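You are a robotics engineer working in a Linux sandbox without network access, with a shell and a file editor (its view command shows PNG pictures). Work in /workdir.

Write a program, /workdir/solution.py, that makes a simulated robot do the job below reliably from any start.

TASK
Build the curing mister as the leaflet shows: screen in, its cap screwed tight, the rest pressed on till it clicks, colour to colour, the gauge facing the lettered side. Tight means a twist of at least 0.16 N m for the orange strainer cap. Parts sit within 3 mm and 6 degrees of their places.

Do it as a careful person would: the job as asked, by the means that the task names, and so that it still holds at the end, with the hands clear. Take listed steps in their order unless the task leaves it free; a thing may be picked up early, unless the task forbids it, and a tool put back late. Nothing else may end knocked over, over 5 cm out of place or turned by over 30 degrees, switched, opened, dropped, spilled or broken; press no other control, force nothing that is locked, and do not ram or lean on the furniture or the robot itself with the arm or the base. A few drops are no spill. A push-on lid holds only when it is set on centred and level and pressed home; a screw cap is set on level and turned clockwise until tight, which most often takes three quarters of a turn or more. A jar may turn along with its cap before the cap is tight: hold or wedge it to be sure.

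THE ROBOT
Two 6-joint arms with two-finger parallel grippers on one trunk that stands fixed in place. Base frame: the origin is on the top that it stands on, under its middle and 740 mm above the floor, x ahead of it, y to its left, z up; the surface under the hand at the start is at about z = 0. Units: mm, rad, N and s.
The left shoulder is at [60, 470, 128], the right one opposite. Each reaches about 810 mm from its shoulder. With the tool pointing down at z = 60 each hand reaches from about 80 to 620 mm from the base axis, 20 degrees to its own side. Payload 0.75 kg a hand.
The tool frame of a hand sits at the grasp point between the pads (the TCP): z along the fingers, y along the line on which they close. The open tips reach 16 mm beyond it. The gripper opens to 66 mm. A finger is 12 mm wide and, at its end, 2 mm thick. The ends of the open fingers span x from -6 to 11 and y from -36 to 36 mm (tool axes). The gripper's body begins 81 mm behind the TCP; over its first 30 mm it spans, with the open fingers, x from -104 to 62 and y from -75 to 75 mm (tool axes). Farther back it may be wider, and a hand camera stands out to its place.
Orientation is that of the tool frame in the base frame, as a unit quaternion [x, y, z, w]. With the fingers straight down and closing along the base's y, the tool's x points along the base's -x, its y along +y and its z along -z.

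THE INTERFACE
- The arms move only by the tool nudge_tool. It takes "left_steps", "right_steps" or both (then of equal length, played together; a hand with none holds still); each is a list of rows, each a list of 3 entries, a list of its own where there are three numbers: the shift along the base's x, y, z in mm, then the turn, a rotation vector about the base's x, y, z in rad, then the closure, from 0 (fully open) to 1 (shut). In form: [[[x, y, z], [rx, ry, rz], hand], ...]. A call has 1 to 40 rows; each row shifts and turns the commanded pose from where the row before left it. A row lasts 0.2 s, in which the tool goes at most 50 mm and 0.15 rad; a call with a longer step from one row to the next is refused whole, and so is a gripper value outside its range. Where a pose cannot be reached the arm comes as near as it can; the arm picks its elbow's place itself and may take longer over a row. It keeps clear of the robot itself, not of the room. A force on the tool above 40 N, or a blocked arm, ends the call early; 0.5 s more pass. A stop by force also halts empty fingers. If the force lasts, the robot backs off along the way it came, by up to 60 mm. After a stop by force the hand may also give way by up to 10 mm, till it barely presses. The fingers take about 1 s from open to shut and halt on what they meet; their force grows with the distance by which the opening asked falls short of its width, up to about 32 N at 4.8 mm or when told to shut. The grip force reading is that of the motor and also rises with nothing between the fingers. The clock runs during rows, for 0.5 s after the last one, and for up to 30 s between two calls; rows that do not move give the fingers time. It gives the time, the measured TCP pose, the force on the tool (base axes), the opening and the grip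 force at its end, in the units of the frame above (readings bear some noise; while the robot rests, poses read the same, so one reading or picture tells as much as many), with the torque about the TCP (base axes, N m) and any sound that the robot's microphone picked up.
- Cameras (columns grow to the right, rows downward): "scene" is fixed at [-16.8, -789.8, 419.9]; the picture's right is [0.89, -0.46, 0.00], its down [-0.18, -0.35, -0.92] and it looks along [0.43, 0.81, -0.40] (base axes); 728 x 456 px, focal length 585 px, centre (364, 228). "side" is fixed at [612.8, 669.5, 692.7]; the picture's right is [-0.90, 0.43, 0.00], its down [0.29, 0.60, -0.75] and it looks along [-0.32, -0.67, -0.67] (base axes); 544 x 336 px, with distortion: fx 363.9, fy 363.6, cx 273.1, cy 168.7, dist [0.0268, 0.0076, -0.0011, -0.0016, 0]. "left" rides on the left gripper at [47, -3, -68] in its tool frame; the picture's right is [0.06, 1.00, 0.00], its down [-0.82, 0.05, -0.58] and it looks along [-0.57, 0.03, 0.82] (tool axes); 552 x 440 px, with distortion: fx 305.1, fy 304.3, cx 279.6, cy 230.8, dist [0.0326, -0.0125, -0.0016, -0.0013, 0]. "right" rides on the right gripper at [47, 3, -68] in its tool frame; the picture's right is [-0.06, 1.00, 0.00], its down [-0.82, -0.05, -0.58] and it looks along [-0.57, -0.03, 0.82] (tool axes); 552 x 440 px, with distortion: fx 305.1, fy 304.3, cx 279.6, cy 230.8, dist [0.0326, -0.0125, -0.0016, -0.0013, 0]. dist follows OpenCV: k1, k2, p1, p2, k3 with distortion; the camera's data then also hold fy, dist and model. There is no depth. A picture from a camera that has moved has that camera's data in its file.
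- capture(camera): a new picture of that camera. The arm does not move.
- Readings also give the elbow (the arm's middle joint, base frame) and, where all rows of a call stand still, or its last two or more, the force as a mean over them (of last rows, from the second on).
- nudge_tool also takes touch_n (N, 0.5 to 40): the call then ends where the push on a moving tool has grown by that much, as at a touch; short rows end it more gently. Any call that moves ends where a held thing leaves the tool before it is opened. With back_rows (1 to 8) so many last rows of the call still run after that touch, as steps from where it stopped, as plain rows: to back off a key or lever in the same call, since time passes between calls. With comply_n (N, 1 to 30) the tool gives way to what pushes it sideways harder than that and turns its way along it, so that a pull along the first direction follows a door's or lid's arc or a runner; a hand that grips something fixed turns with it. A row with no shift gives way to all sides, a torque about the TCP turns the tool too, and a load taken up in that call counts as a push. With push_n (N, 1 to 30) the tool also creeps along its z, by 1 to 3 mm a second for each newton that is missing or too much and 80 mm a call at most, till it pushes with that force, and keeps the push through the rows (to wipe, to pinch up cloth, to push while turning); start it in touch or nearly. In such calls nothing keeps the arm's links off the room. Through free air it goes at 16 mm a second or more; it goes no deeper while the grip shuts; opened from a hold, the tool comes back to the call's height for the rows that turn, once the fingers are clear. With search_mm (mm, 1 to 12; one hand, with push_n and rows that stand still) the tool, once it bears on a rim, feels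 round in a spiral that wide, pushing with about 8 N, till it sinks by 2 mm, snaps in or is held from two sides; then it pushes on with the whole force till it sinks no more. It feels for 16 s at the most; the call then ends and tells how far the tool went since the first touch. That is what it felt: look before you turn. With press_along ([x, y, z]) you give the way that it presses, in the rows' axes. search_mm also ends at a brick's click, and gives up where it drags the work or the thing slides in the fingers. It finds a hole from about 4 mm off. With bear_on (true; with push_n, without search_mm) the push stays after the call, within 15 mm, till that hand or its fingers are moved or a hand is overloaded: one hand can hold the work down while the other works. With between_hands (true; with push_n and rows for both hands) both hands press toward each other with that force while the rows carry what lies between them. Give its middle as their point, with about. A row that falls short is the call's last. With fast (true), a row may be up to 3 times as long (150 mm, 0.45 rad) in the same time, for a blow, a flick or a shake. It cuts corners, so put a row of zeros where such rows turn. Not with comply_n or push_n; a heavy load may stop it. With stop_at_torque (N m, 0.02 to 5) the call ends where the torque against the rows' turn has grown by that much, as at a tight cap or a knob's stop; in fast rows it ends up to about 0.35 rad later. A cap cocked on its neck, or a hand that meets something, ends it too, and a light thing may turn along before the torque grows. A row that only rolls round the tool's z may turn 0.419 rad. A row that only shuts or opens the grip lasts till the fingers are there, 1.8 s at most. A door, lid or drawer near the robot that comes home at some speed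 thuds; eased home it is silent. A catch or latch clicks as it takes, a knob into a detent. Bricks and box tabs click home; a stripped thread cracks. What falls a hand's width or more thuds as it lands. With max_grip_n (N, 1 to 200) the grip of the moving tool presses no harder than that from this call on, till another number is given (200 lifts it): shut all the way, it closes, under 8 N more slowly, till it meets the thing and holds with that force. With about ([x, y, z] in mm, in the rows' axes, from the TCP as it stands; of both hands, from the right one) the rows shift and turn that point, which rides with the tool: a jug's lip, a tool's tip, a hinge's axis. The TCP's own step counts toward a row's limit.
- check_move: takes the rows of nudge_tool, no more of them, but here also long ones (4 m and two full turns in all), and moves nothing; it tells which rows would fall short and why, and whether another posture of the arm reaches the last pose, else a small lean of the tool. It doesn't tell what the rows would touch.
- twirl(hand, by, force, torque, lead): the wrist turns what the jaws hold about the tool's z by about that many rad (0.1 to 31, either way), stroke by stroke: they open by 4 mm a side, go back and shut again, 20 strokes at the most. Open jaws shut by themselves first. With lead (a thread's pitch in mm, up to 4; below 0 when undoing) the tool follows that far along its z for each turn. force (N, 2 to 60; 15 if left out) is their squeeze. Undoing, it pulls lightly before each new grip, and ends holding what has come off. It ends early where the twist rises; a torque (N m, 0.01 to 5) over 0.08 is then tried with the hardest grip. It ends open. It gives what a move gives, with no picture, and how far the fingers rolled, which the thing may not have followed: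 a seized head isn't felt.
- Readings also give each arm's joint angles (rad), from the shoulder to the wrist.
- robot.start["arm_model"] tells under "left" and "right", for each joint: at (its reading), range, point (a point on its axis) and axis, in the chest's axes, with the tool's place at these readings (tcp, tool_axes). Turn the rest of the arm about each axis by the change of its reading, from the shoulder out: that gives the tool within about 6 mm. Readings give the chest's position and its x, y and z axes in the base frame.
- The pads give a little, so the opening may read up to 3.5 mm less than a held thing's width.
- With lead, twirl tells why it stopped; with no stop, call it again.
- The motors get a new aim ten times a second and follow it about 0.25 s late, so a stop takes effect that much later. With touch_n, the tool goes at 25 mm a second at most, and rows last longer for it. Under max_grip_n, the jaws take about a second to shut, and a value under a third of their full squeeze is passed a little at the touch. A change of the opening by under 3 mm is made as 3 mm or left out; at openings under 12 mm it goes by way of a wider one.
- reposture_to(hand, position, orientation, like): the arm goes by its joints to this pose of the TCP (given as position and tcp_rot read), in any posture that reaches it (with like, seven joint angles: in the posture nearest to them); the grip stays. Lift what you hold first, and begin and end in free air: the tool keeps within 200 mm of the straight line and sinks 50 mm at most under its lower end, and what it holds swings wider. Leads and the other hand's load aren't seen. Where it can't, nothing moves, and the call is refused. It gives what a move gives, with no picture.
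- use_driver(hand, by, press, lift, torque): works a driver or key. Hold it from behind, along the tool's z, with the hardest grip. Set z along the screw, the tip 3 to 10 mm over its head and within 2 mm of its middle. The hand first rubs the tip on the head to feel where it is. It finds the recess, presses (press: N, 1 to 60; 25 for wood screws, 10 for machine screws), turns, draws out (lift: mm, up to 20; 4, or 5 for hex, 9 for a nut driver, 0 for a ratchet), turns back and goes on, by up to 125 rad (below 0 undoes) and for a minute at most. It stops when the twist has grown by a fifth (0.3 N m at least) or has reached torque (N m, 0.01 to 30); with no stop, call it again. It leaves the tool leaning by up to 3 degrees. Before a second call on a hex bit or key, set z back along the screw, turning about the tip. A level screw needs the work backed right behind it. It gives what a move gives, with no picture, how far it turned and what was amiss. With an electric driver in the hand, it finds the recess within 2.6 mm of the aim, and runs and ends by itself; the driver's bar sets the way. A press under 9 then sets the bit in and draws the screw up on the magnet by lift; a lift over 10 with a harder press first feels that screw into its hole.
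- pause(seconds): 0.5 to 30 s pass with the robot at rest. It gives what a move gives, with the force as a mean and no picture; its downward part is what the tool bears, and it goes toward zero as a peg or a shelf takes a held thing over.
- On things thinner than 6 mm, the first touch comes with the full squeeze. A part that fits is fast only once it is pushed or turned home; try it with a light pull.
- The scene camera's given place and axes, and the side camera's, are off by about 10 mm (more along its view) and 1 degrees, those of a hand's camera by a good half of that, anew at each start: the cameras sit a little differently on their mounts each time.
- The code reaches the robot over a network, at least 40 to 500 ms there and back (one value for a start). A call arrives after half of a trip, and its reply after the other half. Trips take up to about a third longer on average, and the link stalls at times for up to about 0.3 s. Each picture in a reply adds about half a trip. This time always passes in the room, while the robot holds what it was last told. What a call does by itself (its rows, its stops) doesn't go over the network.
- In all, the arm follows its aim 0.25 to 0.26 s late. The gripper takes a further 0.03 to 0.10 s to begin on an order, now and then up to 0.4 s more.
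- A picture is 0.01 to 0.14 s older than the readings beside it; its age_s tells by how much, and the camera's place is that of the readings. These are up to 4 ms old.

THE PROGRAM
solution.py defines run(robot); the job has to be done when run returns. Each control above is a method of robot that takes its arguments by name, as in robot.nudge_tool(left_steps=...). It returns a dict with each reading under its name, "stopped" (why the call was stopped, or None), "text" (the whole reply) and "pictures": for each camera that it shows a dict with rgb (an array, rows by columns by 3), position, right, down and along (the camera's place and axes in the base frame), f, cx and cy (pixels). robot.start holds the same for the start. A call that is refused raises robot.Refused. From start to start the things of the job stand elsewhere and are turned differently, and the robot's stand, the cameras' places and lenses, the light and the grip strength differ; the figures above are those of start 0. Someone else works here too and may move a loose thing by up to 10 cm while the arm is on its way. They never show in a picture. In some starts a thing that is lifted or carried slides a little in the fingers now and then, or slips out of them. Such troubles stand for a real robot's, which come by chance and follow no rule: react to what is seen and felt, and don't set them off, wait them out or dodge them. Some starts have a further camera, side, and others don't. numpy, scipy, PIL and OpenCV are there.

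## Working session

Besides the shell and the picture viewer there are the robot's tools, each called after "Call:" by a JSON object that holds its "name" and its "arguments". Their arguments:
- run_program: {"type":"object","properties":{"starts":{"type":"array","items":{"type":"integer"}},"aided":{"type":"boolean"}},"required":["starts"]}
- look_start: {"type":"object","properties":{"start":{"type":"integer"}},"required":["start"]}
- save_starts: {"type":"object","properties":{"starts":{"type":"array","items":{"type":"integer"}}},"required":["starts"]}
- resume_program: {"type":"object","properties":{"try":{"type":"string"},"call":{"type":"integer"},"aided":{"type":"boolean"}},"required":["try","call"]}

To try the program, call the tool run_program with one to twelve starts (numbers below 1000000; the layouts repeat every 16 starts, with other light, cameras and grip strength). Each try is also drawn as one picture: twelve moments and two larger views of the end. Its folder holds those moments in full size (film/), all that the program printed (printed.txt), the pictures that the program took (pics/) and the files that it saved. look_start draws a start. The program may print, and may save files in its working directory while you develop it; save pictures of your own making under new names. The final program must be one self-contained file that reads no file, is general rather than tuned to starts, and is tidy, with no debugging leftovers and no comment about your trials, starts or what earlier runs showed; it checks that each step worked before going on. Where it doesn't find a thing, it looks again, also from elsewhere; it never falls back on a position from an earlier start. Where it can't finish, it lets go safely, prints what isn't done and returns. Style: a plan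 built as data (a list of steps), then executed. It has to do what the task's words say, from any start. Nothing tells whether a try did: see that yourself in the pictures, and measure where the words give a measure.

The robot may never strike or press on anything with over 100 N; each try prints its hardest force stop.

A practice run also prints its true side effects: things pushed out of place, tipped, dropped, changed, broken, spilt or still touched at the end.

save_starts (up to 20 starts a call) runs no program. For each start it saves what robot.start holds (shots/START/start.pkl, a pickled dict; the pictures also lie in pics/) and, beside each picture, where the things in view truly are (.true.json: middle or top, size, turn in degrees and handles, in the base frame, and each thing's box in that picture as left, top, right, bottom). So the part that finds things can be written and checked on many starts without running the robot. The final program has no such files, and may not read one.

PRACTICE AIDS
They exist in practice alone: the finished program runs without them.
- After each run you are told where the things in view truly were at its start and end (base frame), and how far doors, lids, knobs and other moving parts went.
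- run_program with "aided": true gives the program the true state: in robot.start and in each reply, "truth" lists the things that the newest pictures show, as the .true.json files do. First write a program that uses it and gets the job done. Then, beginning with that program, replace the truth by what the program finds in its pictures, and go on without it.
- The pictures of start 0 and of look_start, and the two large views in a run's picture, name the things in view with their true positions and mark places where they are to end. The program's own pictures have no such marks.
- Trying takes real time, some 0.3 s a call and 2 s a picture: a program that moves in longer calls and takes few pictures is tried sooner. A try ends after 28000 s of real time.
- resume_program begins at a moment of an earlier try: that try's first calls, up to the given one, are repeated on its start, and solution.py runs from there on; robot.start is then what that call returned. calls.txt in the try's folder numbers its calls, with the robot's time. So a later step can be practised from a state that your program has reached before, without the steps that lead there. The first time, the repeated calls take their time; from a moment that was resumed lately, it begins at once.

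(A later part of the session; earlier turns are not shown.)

```bash
cd /workdir && ls -la && ls dev tools runs && cat dev/base0.py
```

```text
total 48
drwxr-xr-x  9 agent agent 4096 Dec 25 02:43 .
drwxr-xr-x 22 root  root  4096 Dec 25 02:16 ..
drwxr-xr-x  2 agent agent 4096 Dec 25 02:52 dev
drwxr-xr-x  2 agent agent 4096 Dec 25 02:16 pics
drwxr-xr-x 14 agent agent 4096 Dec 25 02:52 runs
drwxr-xr-x 18 agent agent 4096 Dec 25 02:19 shots
-rw-r--r--  1 agent agent 4751 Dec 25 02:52 solution.py
drwxr-xr-x  3 agent agent 4096 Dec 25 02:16 start0
drwxr-xr-x  2 agent agent 4096 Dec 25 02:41 tools
drwxr-xr-x  2 agent agent 4096 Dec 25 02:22 view
dev:
base0.py
cal1.py
cal2.py
cal3.py
cal4.py
cal5.py
calf.py
exp1.py
exp2.py
exp3.py
fit6.pkl
fit6b.pkl
fv.py
geo0.py
init6.pkl
mounts.pkl

runs:
002_start5
003_start0
004_start0
005_start4
005_start9
006_start11
006_start13
006_start3
006_start6
006_start9
007_start23
007_start6

tools:
crops.py
logview.py
mont.py
starts_table.py
import numpy as np, pickle
from scipy.spatial.transform import Rotation as Rot
L1,L2,L3,DELTA=305.9,300.0,199.7,0.196
def Rz(a): c,s=np.cos(a),np.sin(a); return np.array([[c,-s,0],[s,c,0],[0,0,1.]])
def Ry(a): c,s=np.cos(a),np.sin(a); return np.array([[c,0,s],[0,1,0],[-s,0,c]])
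def Rx(a): c,s=np.cos(a),np.sin(a); return np.array([[1,0,0],[0,c,-s],[0,s,c]])
def T(R,p): M=np.eye(4); M[:3,:3]=R; M[:3,3]=p; return M
SG={'left':-1,'right':1}
def fk(h,q):
    s=SG[h]; S=np.array([60,-470*s,128.]); A=Rz(s*q[0])
    e=S+L1*(A@Ry(q[1]+DELTA))[:,2]; B=A@Ry(q[1]+q[2]); w=e+L2*B[:,2]
    R=B@Rz(s*q[3])@Ry(q[4])@Rz(s*q[5]); return T(R,w+L3*R[:,2])
LO=np.array([-3.054,-1.815,0.035,-3.054,-1.83,-3.054]);HI=np.array([3.054,1.22,3.1,3.054,2.199,3.054])
def ik(h,M):
    s=SG[h]; S=np.array([60,-470*s,128.]); w=M[:3,3]-L3*M[:3,2]-S
    hd=np.arctan2(w[1],w[0]); r=np.hypot(w[0],w[1]); d=np.linalg.norm(w)
    c=(d*d-L1*L1-L2*L2)/(2*L1*L2)
    if abs(c)>1: return None
    b=np.arccos(c); a=np.arctan2(r,w[2])-np.arctan2(L2*np.sin(b),L1+L2*np.cos(b))
    q1=a-DELTA; q2=b+DELTA; W=(Rz(hd)@Ry(q1+q2)).T@M[:3,:3]
    q=np.array([s*hd,q1,q2,s*np.arctan2(W[1,2],W[0,2]),np.arccos(np.clip(W[2,2],-1,1)),s*np.arctan2(W[2,1],-W[2,0])])
    return q if np.all(q>LO) and np.all(q<HI) else None
DOWN=Ry(np.pi)
def pose(p,yaw=0,tilt=0,roll=0):
    return T(Rz(np.radians(yaw))@Ry(-np.radians(tilt))@DOWN@Rz(np.radians(roll)),p)
class Bot:
    def __init__(s,robot):
        s.robot=robot; s.r=robot.start; s.g={'left':0,'right':0}; s.log=[]
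        s.cmd={h:s.read(h) for h in SG}
    def read(s,h): return T(Rot.from_quat(s.r[h+'_tcp_rot']).as_matrix(),s.r[h+'_position'])
    def q(s,h): return np.delete(s.r[h+'_joint angles'],2)
    def play(s,h,poses,g=None,**k):
        if g is not None: s.g[h]=g
        rows=[];P=s.cmd[h]
        for M in poses:
            rows.append([list(M[:3,3]-P[:3,3]),list(Rot.from_matrix(M[:3,:3]@P[:3,:3].T).as_rotvec()),s.g[h]]);P=M
        for i in range(0,len(rows),40):
            s.r=s.robot.nudge_tool(**{h+'_steps':rows[i:i+40]},**k)
            if s.r['stopped']: print('STOP',s.r['stopped'])
        s.cmd[h]=P
        return s.r
    def jmove(s,h,M,**k):
        q1=ik(h,M) if M.shape==(4,4) else M
        if q1 is None: print('unreachable',h,M[:3,3]); return None
        q0=ik(h,s.cmd[h]); n=1
        while True:
            Ps=[fk(h,q0+(q1-q0)*i/n) for i in range(n+1)]
            if all(np.linalg.norm(a[:3,3]-b[:3,3])<35 and Rot.from_matrix(a[:3,:3].T@b[:3,:3]).magnitude()<0.13 for a,b in zip(Ps,Ps[1:])): break
            n+=1
        return s.play(h,Ps[1:]+Ps[-1:]*2,**k)
    def line(s,h,M,step=30,**k):
        P=s.cmd[h]; d=M[:3,3]-P[:3,3]; w=Rot.from_matrix(M[:3,:3]@P[:3,:3].T).as_rotvec()
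        n=int(max(1,np.ceil(np.linalg.norm(d)/step),np.ceil(np.linalg.norm(w)/0.12)))
        return s.play(h,[T(Rot.from_rotvec(w*i/n).as_matrix()@P[:3,:3],P[:3,3]+d*i/n) for i in range(1,n+1)]+[M],**k)
    def grip(s,h,g,**k): return s.play(h,[s.cmd[h]]*2,g=g,**k)
    def snap(s,cam,tag=''):
        r=s.robot.capture(camera=cam); p=r['pictures'][cam]
        s.log.append(dict(cam=cam,tag=tag,pic=p,r={k:v for k,v in s.r.items() if k not in('pictures','text','arm_model')},cmd={h:s.cmd[h].copy() for h in SG},truth=r.get('truth')))
        return p
    def save(s): pickle.dump(s.log,open('log.pkl','wb'))
```

```bash
cd /workdir && cat dev/geo0.py && cat dev/exp3.py
```

```text
import numpy as np, cv2, pickle
from scipy.spatial import ConvexHull
from scipy.spatial.transform import Rotation as Rot
def T(R=np.eye(3),p=(0,0,0)): M=np.eye(4); M[:3,:3]=R; M[:3,3]=p; return M
def Rz(a): c,s=np.cos(a),np.sin(a); return np.array([[c,-s,0],[s,c,0],[0,0,1.]])
def Ry(a): c,s=np.cos(a),np.sin(a); return np.array([[c,0,s],[0,1,0],[-s,0,c]])
def Rx(a): c,s=np.cos(a),np.sin(a); return np.array([[1,0,0],[0,c,-s],[0,s,c]])
def inv(M): return T(M[:3,:3].T,-M[:3,:3].T@M[:3,3])
def app(M,X): return X@M[:3,:3].T+M[:3,3]
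def unit(v): return v/np.maximum(np.linalg.norm(v,axis=-1,keepdims=True),1e-9)
def rv(w): return cv2.Rodrigues(np.asarray(w,float))[0]
def logR(R): return Rot.from_matrix(R).as_rotvec()
MATS=['none','red','yellow','green','blue','orange','black','white','steel','mesh','brass','block','wood','table','mat','finger','hole','dowel']
MI={m:i for i,m in enumerate(MATS)}
def cone(m,z0,z1,r0,r1=None,at=(0,0,0),axis=(0,0,1)):
    a=np.array(axis,float); return np.r_[np.array(at)+a*z0,a,z1-z0,r0,r0 if r1 is None else r1,MI[m]]
def box(m,lo,hi): return (m,np.array([[x,y,z] for x in (lo[0],hi[0]) for y in (lo[1],hi[1]) for z in (lo[2],hi[2])],float))
class Shape:
    def __init__(s,cones=(),hulls=(),step=2.0,hstep=5.0):
        s.cones=np.array(cones,float).reshape(-1,10); s.hulls=[]
        P,D,O,line=[np.zeros((0,3))],[np.zeros((0,3))],[np.zeros(0)],[]
        for i,c in enumerate(s.cones):
            b,a,L=c[:3],c[3:6],c[6]; u=unit(np.cross(a,[1,.1,0])); v=np.cross(a,u)
            for z,r in ((0,c[7]),(L,c[8])):
                t=np.linspace(0,2*np.pi,max(10,int(2*np.pi*r/step)),endpoint=False)[:,None]
                P.append(b+a*z+r*(np.cos(t)*u+np.sin(t)*v)); D.append(np.cos(t)*v-np.sin(t)*u); O.append(np.full(len(t),i))
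            n=max(1,int(L/step)); line+=[(i,(k+.5)/n,side) for k in range(n) for side in (-1,1)]
        for j,(m,V) in enumerate(hulls):
            H=ConvexHull(V); s.hulls.append((MI[m],np.unique(H.equations.round(5),axis=0),V))
            for f,near in enumerate(H.neighbors):
                for k,g in enumerate(near):
                    if g>f and H.equations[f,:3]@H.equations[g,:3]<0.9999:
                        p,q=V[np.delete(H.simplices[f],k)]; n=max(1,int(np.linalg.norm(q-p)/hstep))
                        P.append(p+(q-p)*(np.arange(n)[:,None]+.5)/n); D.append(np.tile(unit(q-p),(n,1))); O.append(np.full(n,len(s.cones)+j))
        s.P,s.D,s.O=np.vstack(P),np.vstack(D),np.concatenate(O).astype(int); s.line=np.array(line,float).reshape(-1,3)
    def outline(s,eye):
        c=s.cones[s.line[:,0].astype(int)]; a=c[:,3:6]; e=eye-c[:,:3]; h=(e*a).sum(1); e=e-a*h[:,None]; d=np.linalg.norm(e,axis=1)+1e-9
        k=(c[:,8]-c[:,7])/c[:,6]; cs=(c[:,7]+k*h)/d; ok=np.abs(cs)<0.98; cs=np.clip(cs,-1,1)
        e=e/d[:,None]; n=e*cs[:,None]+np.cross(a,e)*(s.line[:,2]*np.sqrt(1-cs*cs))[:,None]; z=s.line[:,1]*c[:,6]
        P=c[:,:3]+a*z[:,None]+n*(c[:,7]+k*z)[:,None]; D=unit(a+n*k[:,None])
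        return np.vstack([s.P,P[ok]]),np.vstack([s.D,D[ok]]),np.r_[s.O,s.line[ok,0].astype(int)]
def cast(scene,d):
    """scene: [(shape, pose in camera)]; d: unit rays. -> depth, material, item"""
    depth=np.full(len(d),np.inf); mat=np.zeros(len(d),int); item=np.full(len(d),-1)
    C=np.vstack([np.c_[app(M,s.cones[:,:3]),s.cones[:,3:6]@M[:3,:3].T,s.cones[:,6:],np.full(len(s.cones),i)] for i,(s,M) in enumerate(scene)])
    mid=C[:,:3]+C[:,3:6]*C[:,6:7]/2; rad2=C[:,6]**2/4+np.maximum(C[:,7],C[:,8])**2
    along=mid@d.T
    ci,ri=np.nonzero(along>np.sqrt(np.maximum((mid*mid).sum(1)-rad2,0))[:,None])
    c=C[ci]; r=d[ri]; b,a=c[:,:3],c[:,3:6]; da=(r*a).sum(1); da=np.where(abs(da)<1e-9,1e-9,da); ba=(b*a).sum(1); k=(c[:,8]-c[:,7])/c[:,6]; p=c[:,7]-k*ba
    A=1-da*da*(1+k*k); A=np.where(abs(A)<1e-9,1e-9,A); B=da*ba-(r*b).sum(1)-p*k*da; disc=B*B-A*((b*b).sum(1)-ba*ba-p*p)
    root=np.sqrt(np.maximum(disc,0)); t1,t2=(-B-root)/A,(-B+root)/A
    lo=np.where(A>0,t1,np.where(k*da>0,t1,-np.inf)); hi=np.where(A>0,t2,np.where(k*da>0,np.inf,t2))
    s0,s1=ba/da,(ba+c[:,6])/da; lo=np.maximum(lo,np.minimum(s0,s1)); hi=np.minimum(hi,np.maximum(s0,s1))
    hit=np.nonzero((disc>0)&(lo<hi)&(lo>0))[0]; hit=hit[np.argsort(-lo[hit])]
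    depth[ri[hit]]=lo[hit]; mat[ri[hit]]=c[hit,9]; item[ri[hit]]=c[hit,10]
    for i,(s,M) in enumerate(scene):
        for m,E,_ in s.hulls:
            n=E[:,:3]@M[:3,:3].T; off=E[:,3]-n@M[:3,3]; nd=n@d.T; nd[abs(nd)<1e-9]=1e-9; t=-off[:,None]/nd
            lo=np.where(nd<0,t,-np.inf).max(0); hi=np.where(nd>0,t,np.inf).min(0); hit=(lo<hi)&(lo>0)&(lo<depth)
            depth[hit]=lo[hit]; mat[hit]=m; item[hit]=i
    return depth,mat,item
class View:
    def __init__(s,pic):
        s.f=np.array([pic['f'],pic.get('fy',pic['f'])]); s.c=np.array([pic['cx'],pic['cy']])
        K=np.array([[s.f[0],0,s.c[0]],[0,s.f[1],s.c[1]],[0,0,1]]); im=pic['rgb']; s.h,s.w=im.shape[:2]
        mx,my=cv2.initUndistortRectifyMap(K,np.array(pic.get('dist',np.zeros(5)),float),None,K,(s.w,s.h),cv2.CV_32FC1)
        s.rgb=cv2.remap(im.astype(np.float32),mx,my,cv2.INTER_LINEAR,borderMode=cv2.BORDER_REPLICATE)
        R=np.c_[pic['right'],pic['down'],pic['along']]; U,_,V=np.linalg.svd(R); s.read=T(U@V,pic['position'])
    def px(s,X): return X[...,:2]/np.maximum(X[...,2:],1)*s.f+s.c
    def ray(s,uv): return unit(np.concatenate([(uv-s.c)/s.f,np.ones(uv.shape[:-1]+(1,))],-1))
    def inside(s,uv,m=6): return (uv[...,0]>m)&(uv[...,0]<s.w-1-m)&(uv[...,1]>m)&(uv[...,1]<s.h-1-m)
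    def at(s,im,uv): return cv2.remap(im,uv.astype(np.float32),None,cv2.INTER_LINEAR,borderMode=cv2.BORDER_REPLICATE)
def edges(v,scene,k=0,gap=2.0):
    shape,M=scene[k]; P,D,O=shape.outline(inv(M)[:3,3]); X=app(M,P); uv=v.px(X)
    ok=v.inside(uv)&(X[:,2]>15); P,X,D,O,uv=P[ok],X[ok],D[ok],O[ok],uv[ok]
    t=unit(v.px(X+0.1*D@M[:3,:3].T)-uv); n=np.c_[t[:,1],-t[:,0]]
    depth,mat,item=(a.reshape(5,-1) for a in cast(scene,v.ray(np.vstack([uv+n*g for g in (0,-0.4,0.4,-gap,gap)]))))
    ok=(depth[0]>np.linalg.norm(X,axis=1)-0.5)&(mat[1]!=mat[2])&(mat[1]==mat[3])&(mat[2]==mat[4])
    flip=(depth[2]<depth[1])[ok]; n=n[ok]*np.where(flip,-1,1)[:,None]; a,b=mat[1][ok],mat[2][ok]
    return P[ok],n,np.where(flip,b,a),np.where(flip,a,b),O[ok]
PEGS={'well':(-114,24),'gauge':(-45,30),'red riser':(14,30),'yellow riser':(67,30),'green riser':(120,30),'black':(-118,-35),'blue':(-50,-30),'red':(14,-30),'yellow':(67,-30),'green':(120,-30)}
def make_block(g):
    C=[];H=[box('block',(-150,-55,-g['H']),(150,55,0))]
    for n in PEGS:
        at=(g[n+'x'],g[n+'y'],0)
        if n=='well': C+=[cone('brass',0,g['wh'],g['wr'],at=at)]; continue
        if n=='gauge':
            H.append(('steel',np.array([[at[0]+g['hr']*np.cos(a+g['ha']),at[1]+g['hr']*np.sin(a+g['ha']),z] for a in np.arange(6)*np.pi/3 for z in (0,g['th'])])))
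        else: C.append(cone(n.split()[0],0,g['th'],g[n+'R'],at=at))
        C.append(cone('brass',g['th'],g[n+'h'],g[n+'r'],at=at))
    return Shape(C,H)
G0={'H':24,'wh':21,'wr':16,'th':2,'hr':12.5,'ha':0}
for n,(x,y) in PEGS.items():
    G0[n+'x'],G0[n+'y']=x,y
    if n!='well': G0[n+'h']=13; G0[n+'r']=4
    if n not in('well','gauge'): G0[n+'R']=13
def finger_shape(side):
    def slab(prof,thick=None):
        V=[(x,side*(0.102*(17-z)+t),z) for x,z in prof for t in (0,min(20,1.9+0.44*(17-z)) if thick is None else thick)]
        return ('finger',np.array(V))
    tip=[(7.4,17),(-2.5,17)]
    return Shape(hulls=[slab(tip+[(1.3,-1),(15.7,-25),(9,-25)] [0:0]+[(1.3,-1),(15.7,-25),(5.7,-25)]),slab([(15.7,-25),(5.7,-25),(8.8,-42),(18.2,-38)]),
        slab([(18.2,-38),(8.8,-42),(18,-51),(24.9,-45),(26.2,-51),(21.7,-57),(17,-55)]),slab(tip[1:]+[(2.5,17),(1.3,-1),(-17.6,-48.3),(-26.3,-48.3)]),
        slab([(-17.6,-48.3),(-26.3,-48.3),(-31,-62),(-23,-62)]),slab([(21.7,-57),(17,-55),(-25,-60),(-25,-75),(18,-75)])],hstep=1.5)
FING=[finger_shape(1),finger_shape(-1)]
def fingers(mount,w): return [(FING[0],inv(mount)@T(p=(0,w/2,0))),(FING[1],inv(mount)@T(p=(0,-w/2,0)))]
def grad_match(v,uv,n,R):
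    o=np.arange(-R-1.5,R+1.51,.5); t=np.c_[-n[:,1],n[:,0]]; pts=uv[:,None]+n[:,None]*o[:,None]
    pr=sum(v.at(v.rgb,pts+t[:,None]*k) for k in (-1,0,1))/3
    gr=np.linalg.norm(pr[:,4:]-pr[:,:-4],axis=2); oo=o[2:-2]
    ch=np.log(pr+12); ch-=ch.mean(2,keepdims=True)*.7; gc=np.linalg.norm(ch[:,4:]-ch[:,:-4],axis=2)
    pk=np.zeros_like(gr,bool); pk[:,1:-1]=(gr[:,1:-1]>=gr[:,2:])&(gr[:,1:-1]>gr[:,:-2])
    sc=pk*np.minimum(gc,.4)*np.exp(-.5*(oo/R)**2); i=np.clip(sc.argmax(1),1,len(oo)-2); r=np.arange(len(uv))
    y0,y1,y2=gr[r,i-1],gr[r,i],gr[r,i+1]
    return oo[i]+.5*np.clip(.5*(y0-y2)/(y0-2*y1+y2-1e-9),-1,1),(sc[r,i]>.05)*np.minimum(y1/25,1)
def jac(v,X,n,c):
    a=np.c_[n*v.f/X[:,2:],-(n*v.f*X[:,:2]).sum(1)/X[:,2]**2]; return np.c_[a,np.cross(X-c,a)]
def gfit(v,scene,Rs=(8,6,4,3,2,2),reg=(10,10,10,.2,.2,.2)):
    scene=list(scene); shape,M=scene[0]
    for R in Rs:
        P,n,a,b,O=edges(v,[(shape,M)]+scene[1:]); uv=v.px(app(M,P)); off,w0=grad_match(v,uv,n,R); q=uv+n*off[:,None]
        for k in range(5):
            X=app(M,P); r=((q-v.px(X))*n).sum(1); c=X.mean(0); J=jac(v,X,n,c); w=w0/(1+(r/max(.5,R/4))**2)
            d=np.linalg.solve(J.T@(J*w[:,None])+np.diag(1/np.array(reg)**2),J.T@(r*w)); M=T(np.eye(3),c+d[:3])@T(rv(d[3:]))@T(p=-c)@M
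    return M,(P,n,q,w,O,r,a,b)
def overlay(v,scene,ks=None,scale=1):
    im=cv2.resize(v.rgb[...,::-1].clip(0,255).astype(np.uint8),None,fx=scale,fy=scale,interpolation=cv2.INTER_CUBIC)
    for k in (range(len(scene)) if ks is None else ks):
        P=edges(v,scene,k)[0]
        for u in v.px(app(scene[k][1],P)): cv2.circle(im,tuple(np.round((u+.5)*scale-.5).astype(int)),0,(255,0,255),-1)
    return im
SP={'gauge':(-46,30,4.9),'red riser':(14,30,4.9),'yellow riser':(67,30,4.9),'green riser':(120,30,4.9),'black':(-119,-36,3.9),'blue':(-51,-31,4.9),'red':(14,-31,3.9),'yellow':(67,-31,3.9),'green':(120,-31,3.9)}
def block2(bev=1.5,H=26,th=3,ph=13.5,wh=20,wr=16.4,R=12.45,X=150,Y=55):
    V=np.array([[sx*(X-b),sy*(Y-b),z] for sx in(-1,1) for sy in(-1,1) for b,z in((bev,0),(0,-bev),(0,-H+bev),(bev,-H))])
    Hs=[('block',V)];C=[cone('brass',0,wh,wr,at=(-116,24,0))]
    for n,(x,y,r) in SP.items():
        if n=='gauge': Hs.append(('steel',np.array([[x+12.4*np.cos(a),y+12.4*np.sin(a),z] for a in np.arange(6)*np.pi/3 for z in (0,th)])))
        else: C.append(cone(n.split()[0],0,th,R,at=(x,y,0)))
        C.append(cone('brass',th,ph,r,at=(x,y,0)))
    return Shape(C,Hs)
def run(robot):
    b=Bot(robot); rng=np.random.default_rng(0); out=[]
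    for h in SG: b.cmd[h][:3,:3]=DOWN
    def rec(tag):
        out.append(dict(tag=tag,r={k:v for k,v in b.r.items() if k not in('pictures','text','arm_model')},cmd={h:b.cmd[h].copy() for h in SG}))
    def both(qs,n=1,still=0):
        rows={}
        for h in SG:
            q0=ik(h,b.cmd[h]); P=b.cmd[h]; rr=[]
            for i in list(range(1,n+1))+[n]*still:
                M=fk(h,q0+(qs[h]-q0)*i/n); rr.append([list(M[:3,3]-P[:3,3]),list(Rot.from_matrix(M[:3,:3]@P[:3,:3].T).as_rotvec()),0]); P=M
            rows[h+'_steps']=rr; b.cmd[h]=P
        b.r=robot.nudge_tool(**rows)
        if b.r['stopped']: print(b.r['stopped'])
    rec('start')
    for k,(p,yaw,tilt) in enumerate((((280,-240,200),30,0),((400,-130,190),50,0),((440,-140,180),20,35),((300,-330,200),100,-30))):
        q={h:ik(h,pose([p[0],p[1]*SG[h],p[2]],yaw=yaw*SG[h],tilt=tilt)) for h in SG}
        both(q,16,2); rec('go')
        step=np.radians([.15,.4,.2,.3,.2,.2])
        seq=[1]*8+[-1]*16+[1]*14
        for s in seq:
            q={h:q[h]+s*step for h in SG}; both(q); rec('stair')
        b.r=robot.pause(seconds=2); rec('pause'); b.r=robot.pause(seconds=5); rec('pause')
        q0=q
        for i in range(14):
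            q={h:q0[h]+rng.normal(size=6)*step*7 for h in SG}; both(q,3,i%2*2); rec('rand')
    pickle.dump(out,open('log.pkl','wb'))
```

View /workdir/start0/pics/000_scene.png

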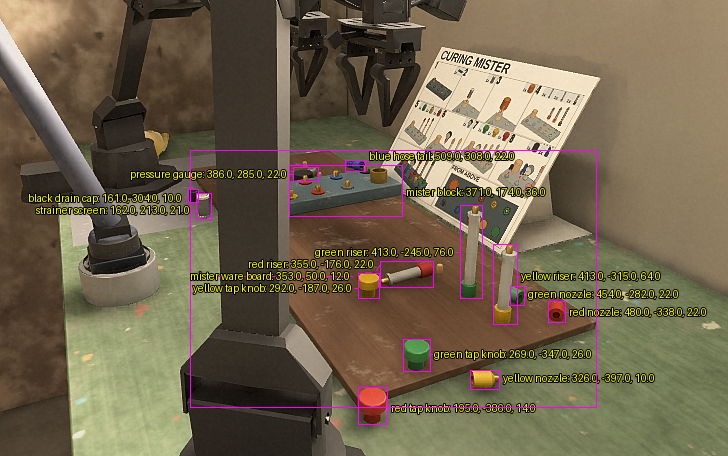

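```bash
cd /workdir && cat dev/cal4.py && cat dev/calf.py && python3 -c "import matplotlib; print(matplotlib.__version__)"; cat runs/007_start6/printed.txt | head -30; head -20 runs/007_start6/calls.txt
```

```text
import sys; sys.path.insert(0,'dev')
from geo0 import *
import base0 as K
from scipy.optimize import least_squares
np.set_printoptions(linewidth=200,suppress=True,precision=2)
L=pickle.load(open('runs/006_start6/log.pkl','rb')); par,Ms=pickle.load(open('dev/fit6b.pkl','rb')); mounts,_=pickle.load(open('dev/mounts.pkl','rb'))
def frames(h,q):
    s=K.SG[h]; S=np.array([60,-470*s,128.]); A=Rz(s*q[0]); e=S+K.L1*(A@Ry(q[1]+K.DELTA))[:,2]; B=A@Ry(q[1]+q[2]); w=e+K.L2*B[:,2]; C=B@Rz(s*q[3]); R=C@Ry(q[4])@Rz(s*q[5])
    ax=np.array([[0,0,s],A[:,1],A[:,1],s*B[:,2],C[:,1],s*R[:,2]]); pt=np.array([S,S,e,w,w,w]); tcp=w+K.L3*R[:,2]
    J=np.c_[np.cross(ax,tcp-pt),ax].T
    masses=[(0.8,(S+e)/2+(e-S)*.2,1),(0.75,(e+w)/2,2),(0.7,w+R[:,2]*75-R[:,0]*10,5)]
    tau=np.zeros(6)
    for m,c,last in masses: tau[:last+1]+=(np.cross(ax,c-pt)[:last+1,2])*-9.81*m/1000
    return J,tau
for h in ('left','right'):
    idx=[i for i,e in enumerate(L) if e['cam']==h]
    Tr=[T(Rot.from_quat(L[i]['r'][h+'_tcp_rot']).as_matrix(),L[i]['r'][h+'_position']) for i in idx]; qs=[np.delete(L[i]['r'][h+'_joint angles'],2) for i in idx]
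    fr=[frames(h,q) for q in qs]; mt=[f[0].T@np.r_[np.array(L[i]['r'][h+'_contact_force'])/1000,L[i]['r'][h+'_torque']] for f,i in zip(fr,idx)]
    def F(x,use,full=False):
        x=x*use; out=[]
        TB=T(Rz(np.radians(-163)+x[3])@Rx(x[4])@Ry(x[5]),np.array((323,22,38))+x[:3]); mo=mounts[(6,h)]@T(rv(x[9:12]),x[6:9])
        for i,t,q,(J,tau),m in zip(idx,Tr,qs,fr,mt):
            dq=x[12:18]+x[18:24]*tau+x[24:30]*np.tanh(tau/np.array([1,.5,.3,.05,.05,.02]))+x[30:36]*m+x[37:43]*(q-np.mean(qs,0))
            P=K.fk(h,q+dq)@inv(K.fk(h,q)); P=P@t; M=Ms[i].copy(); M[:3,3]*=1+x[36]; O=TB@inv(M)@inv(mo)
            out.append(np.r_[O[:3,3]-P[:3,3],np.degrees(logR(O[:3,:3]@P[:3,:3].T))])
        out=np.array(out)
        return out if full else np.r_[(out/[.5,.5,.5,.15,.15,.15]).ravel(),x/sd]
    sd=np.r_[1,1,1,.01,.001,.001,1,1,1,.01,.01,.01,[.05]*6,[.05]*6,[.02]*6,[.02]*6,.02,[.02]*6]
    for name,sl in (('offsets',[(0,18)]),('+scale',[(0,18),(36,37)]),('+grav',[(0,24),(36,37)]),('+backlash',[(0,18),(24,30),(36,37)]),('+both',[(0,30),(36,37)]),('+motor',[(0,37)]),('+gain',[(0,43)])):
        use=np.zeros(43); 
        for a,b in sl: use[a:b]=1
        x=least_squares(lambda x:F(x,use),np.zeros(43),x_scale=sd,loss='soft_l1').x*use; o=F(x,use,True)
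        print(h,name.ljust(10),'rms',np.sqrt((o**2).mean(0)),'scale',x[36].round(4))
        if name in('+scale','+motor'): print('   blk',x[:3],'mount',x[6:9],np.degrees(x[9:12]),'off',np.degrees(x[12:18]),'\n   grav',np.degrees(x[18:24]),'back',np.degrees(x[24:30]),'motor',np.degrees(x[30:36]))
    qc=[K.ik(h,L[i]['cmd'][h]) for i in idx]
    A=np.degrees(np.array(qc)-qs); mt=np.array(mt); ok=np.array(qs)[:,2]>1.0
    print('kp Nm/deg',[np.polyfit(A[ok,j],mt[ok,j],1).round(2) for j in range(6)],'corr',[np.corrcoef(A[ok,j],mt[ok,j])[0,1].round(2) for j in range(6)])
import sys; sys.path.insert(0,'dev')
from geo0 import *
from scipy.optimize import least_squares
def tcp(r,h): return T(Rot.from_quat(r[h+'_tcp_rot']).as_matrix(),r[h+'_position'])
obs=[];mount={}
for s in range(16):
    st=pickle.load(open(f'shots/{s}/start.pkl','rb'))
    for h in ('left','right'):
        v=View(st['pictures'][h]); obs.append([(s,h),v,st[h+'_width']]); mount.setdefault(h,[]).append(inv(tcp(st,h))@v.read)
for s in (4,9):
    L=pickle.load(open(f'runs/005_start{s}/log.pkl','rb'))
    for e in L[:10]:
        if e['r'][e['cam']+'_width']>10: obs.append([(s,e['cam']),View(e['pic']),e['r'][e['cam']+'_width']])
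NOM={}
for h in mount:
    m=np.mean(mount[h],0); U,_,V=np.linalg.svd(m[:3,:3]); NOM[h]=T(U@V,m[:3,3]); print(h,NOM[h].round(4),np.std(mount[h],0)[:3,3].round(2))
print(np.array(mount["right"])[:,:3,3].round(1).tolist())
keys=sorted({o[0] for o in obs})
names=['xA','xB','zt','xC','xE','k','t0','m','y0']; g0=np.array([9,-3,18,17,-32,0.05,2,0.3,0.])
def segs(g,w):
    xA,xB,zt,xC,xE,k,t0,m,y0=g; S=[]
    for s in (1,-1):
        yi=lambda z:s*(w/2+y0+k*(zt-z)); yo=lambda z:s*(w/2+y0+t0+m*(zt-z))
        S+=[[(xA,yi(zt),zt),(xB,yi(zt),zt)],[(xB,yi(zt),zt),(xE,yi(-45),-45)],[(xA,yo(zt),zt),(xC,yo(-25),-25)]]
    return np.array(S)
def cam(key,d): return mount[key[1]][key[0]]@T(rv(d[3:]),d[:3])
D={k:np.zeros(6) for k in keys}; g=g0.copy()
def proj(v,S,C): return v.px(app(inv(C),S))
def measure(o,R):
    key,v,w=o; U=proj(v,segs(g,w),cam(key,D[key])); lum=np.log(v.rgb.mean(2)+8) if R>3 else v.rgb.mean(2); out=[]
    for j,(a,b) in enumerate(U):
        f=np.linspace(.2,.8,6) if j%3==0 else np.linspace(.04,.9,25); p=a+(b-a)*f[:,None]; t=unit(b-a); n=np.array([t[1],-t[0]])*(1 if j<3 else -1)*(-1 if j%3<2 else 1)*SIGN
        p=p[v.inside(p,8)]
        if not len(p): continue
        o_=np.arange(-R-2,R+2.01,.25); pr=v.at(lum,p[:,None]+n*o_[:,None]); gr=pr[:,8:]-pr[:,:-8]
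        dark=v.at(v.rgb.mean(2),p[:,None]+n*(o_[4:-4,None]-2.5))<62
        i=np.clip((gr*dark).argmax(1),1,gr.shape[1]-2); r=np.arange(len(p)); y0,y1,y2=gr[r,i-1],gr[r,i],gr[r,i+1]
        off=o_[4:-4][i]+.25*np.clip(.5*(y0-y2)/(y0-2*y1+y2-1e-9),-1,1); ok=y1>(0.15 if R>3 else 10)
        out+=[(j,*q) for q in (p+n*off[:,None])[ok]]
    return np.array(out)
def res(o,m,g,d):
    U=proj(o[1],segs(g,o[2]),cam(o[0],d)); a=U[m[:,0].astype(int),0]; t=unit(U[m[:,0].astype(int),1]-a); e=m[:,1:]-a
    return e[:,0]*t[:,1]-e[:,1]*t[:,0]
SIGN=1
for it,R in enumerate((25,15,10,6,4,3,2,2)):
    ms=[measure(o,R) for o in obs]
    def F(x):
        gg=x[:len(g)]; dd=x[len(g):].reshape(-1,6); r=np.concatenate([res(o,m,gg,dd[keys.index(o[0])]) for o,m in zip(obs,ms)]); c=max(.4,R/6)
        return np.r_[np.sign(r)*np.sqrt(np.log1p((r/c)**2))*.7,(dd/[3,3,5,.012,.012,.012]).ravel(),(gg-g0)/[5,5,5,5,10,.1,2,.2,.05]]
    x=least_squares(F,np.r_[g,np.concatenate([D[k] for k in keys])],x_scale='jac',max_nfev=8).x
    g=x[:len(g)]; D={k:d for k,d in zip(keys,x[len(g):].reshape(-1,6))}
    r=np.concatenate([res(o,m,g,D[o[0]]) for o,m in zip(obs,ms)]); print(R,len(r),np.median(abs(r)).round(3),dict(zip(names,g.round(3).tolist())))
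for k in keys[:10]: print(k,D[k][:3].round(1),np.degrees(D[k][3:]).round(2))
a=np.array([D[k] for k in keys]); print('sd',a[:,:3].std(0),np.degrees(a[:,3:].std(0)))
pickle.dump(({k:cam(k,D[k]) for k in keys},g),open('dev/mounts.pkl','wb'))
v=obs[32+2][1];C=cam((4,'left'),D[(4,'left')]); k=g[5];zt=g[2]
def hit(u,w,s):
    d=C[:3,:3]@v.ray(np.array(u,float)); o=C[:3,3]; t=(w/2+k*(zt-o[2])-s*o[1])/(s*d[1]+k*d[2]); return (o+t*d).round(1)
for n,u in dict(V=(344,227),C=(425,270),D=(420,330),k1=(470,270),k2=(510,300),k3=(527,370),k4=(492,372),k5=(478,345),F=(393,440)).items(): print(n,hit(u,26,1))
1 4.3 s nudge_tool
2 5.3 s nudge_tool
3 6.3 s nudge_tool
4 7.3 s nudge_tool
5 8.3 s nudge_tool
6 9.3 s nudge_tool
7 10.3 s nudge_tool
8 11.3 s nudge_tool
9 12.3 s nudge_tool
10 13.3 s nudge_tool
11 14.3 s nudge_tool
12 15.3 s nudge_tool
13 16.3 s nudge_tool
14 17.3 s nudge_tool
15 18.3 s nudge_tool
16 19.3 s nudge_tool
17 20.3 s nudge_tool
18 21.3 s nudge_tool
19 22.3 s nudge_tool
20 23.3 s nudge_toolTraceback (most recent call last):
  File "<string>", line 1, in <module>
    import matplotlib; print(matplotlib.__version__)
    ^^^^^^^^^^^^^^^^^
ModuleNotFoundError: No module named 'matplotlib'
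```

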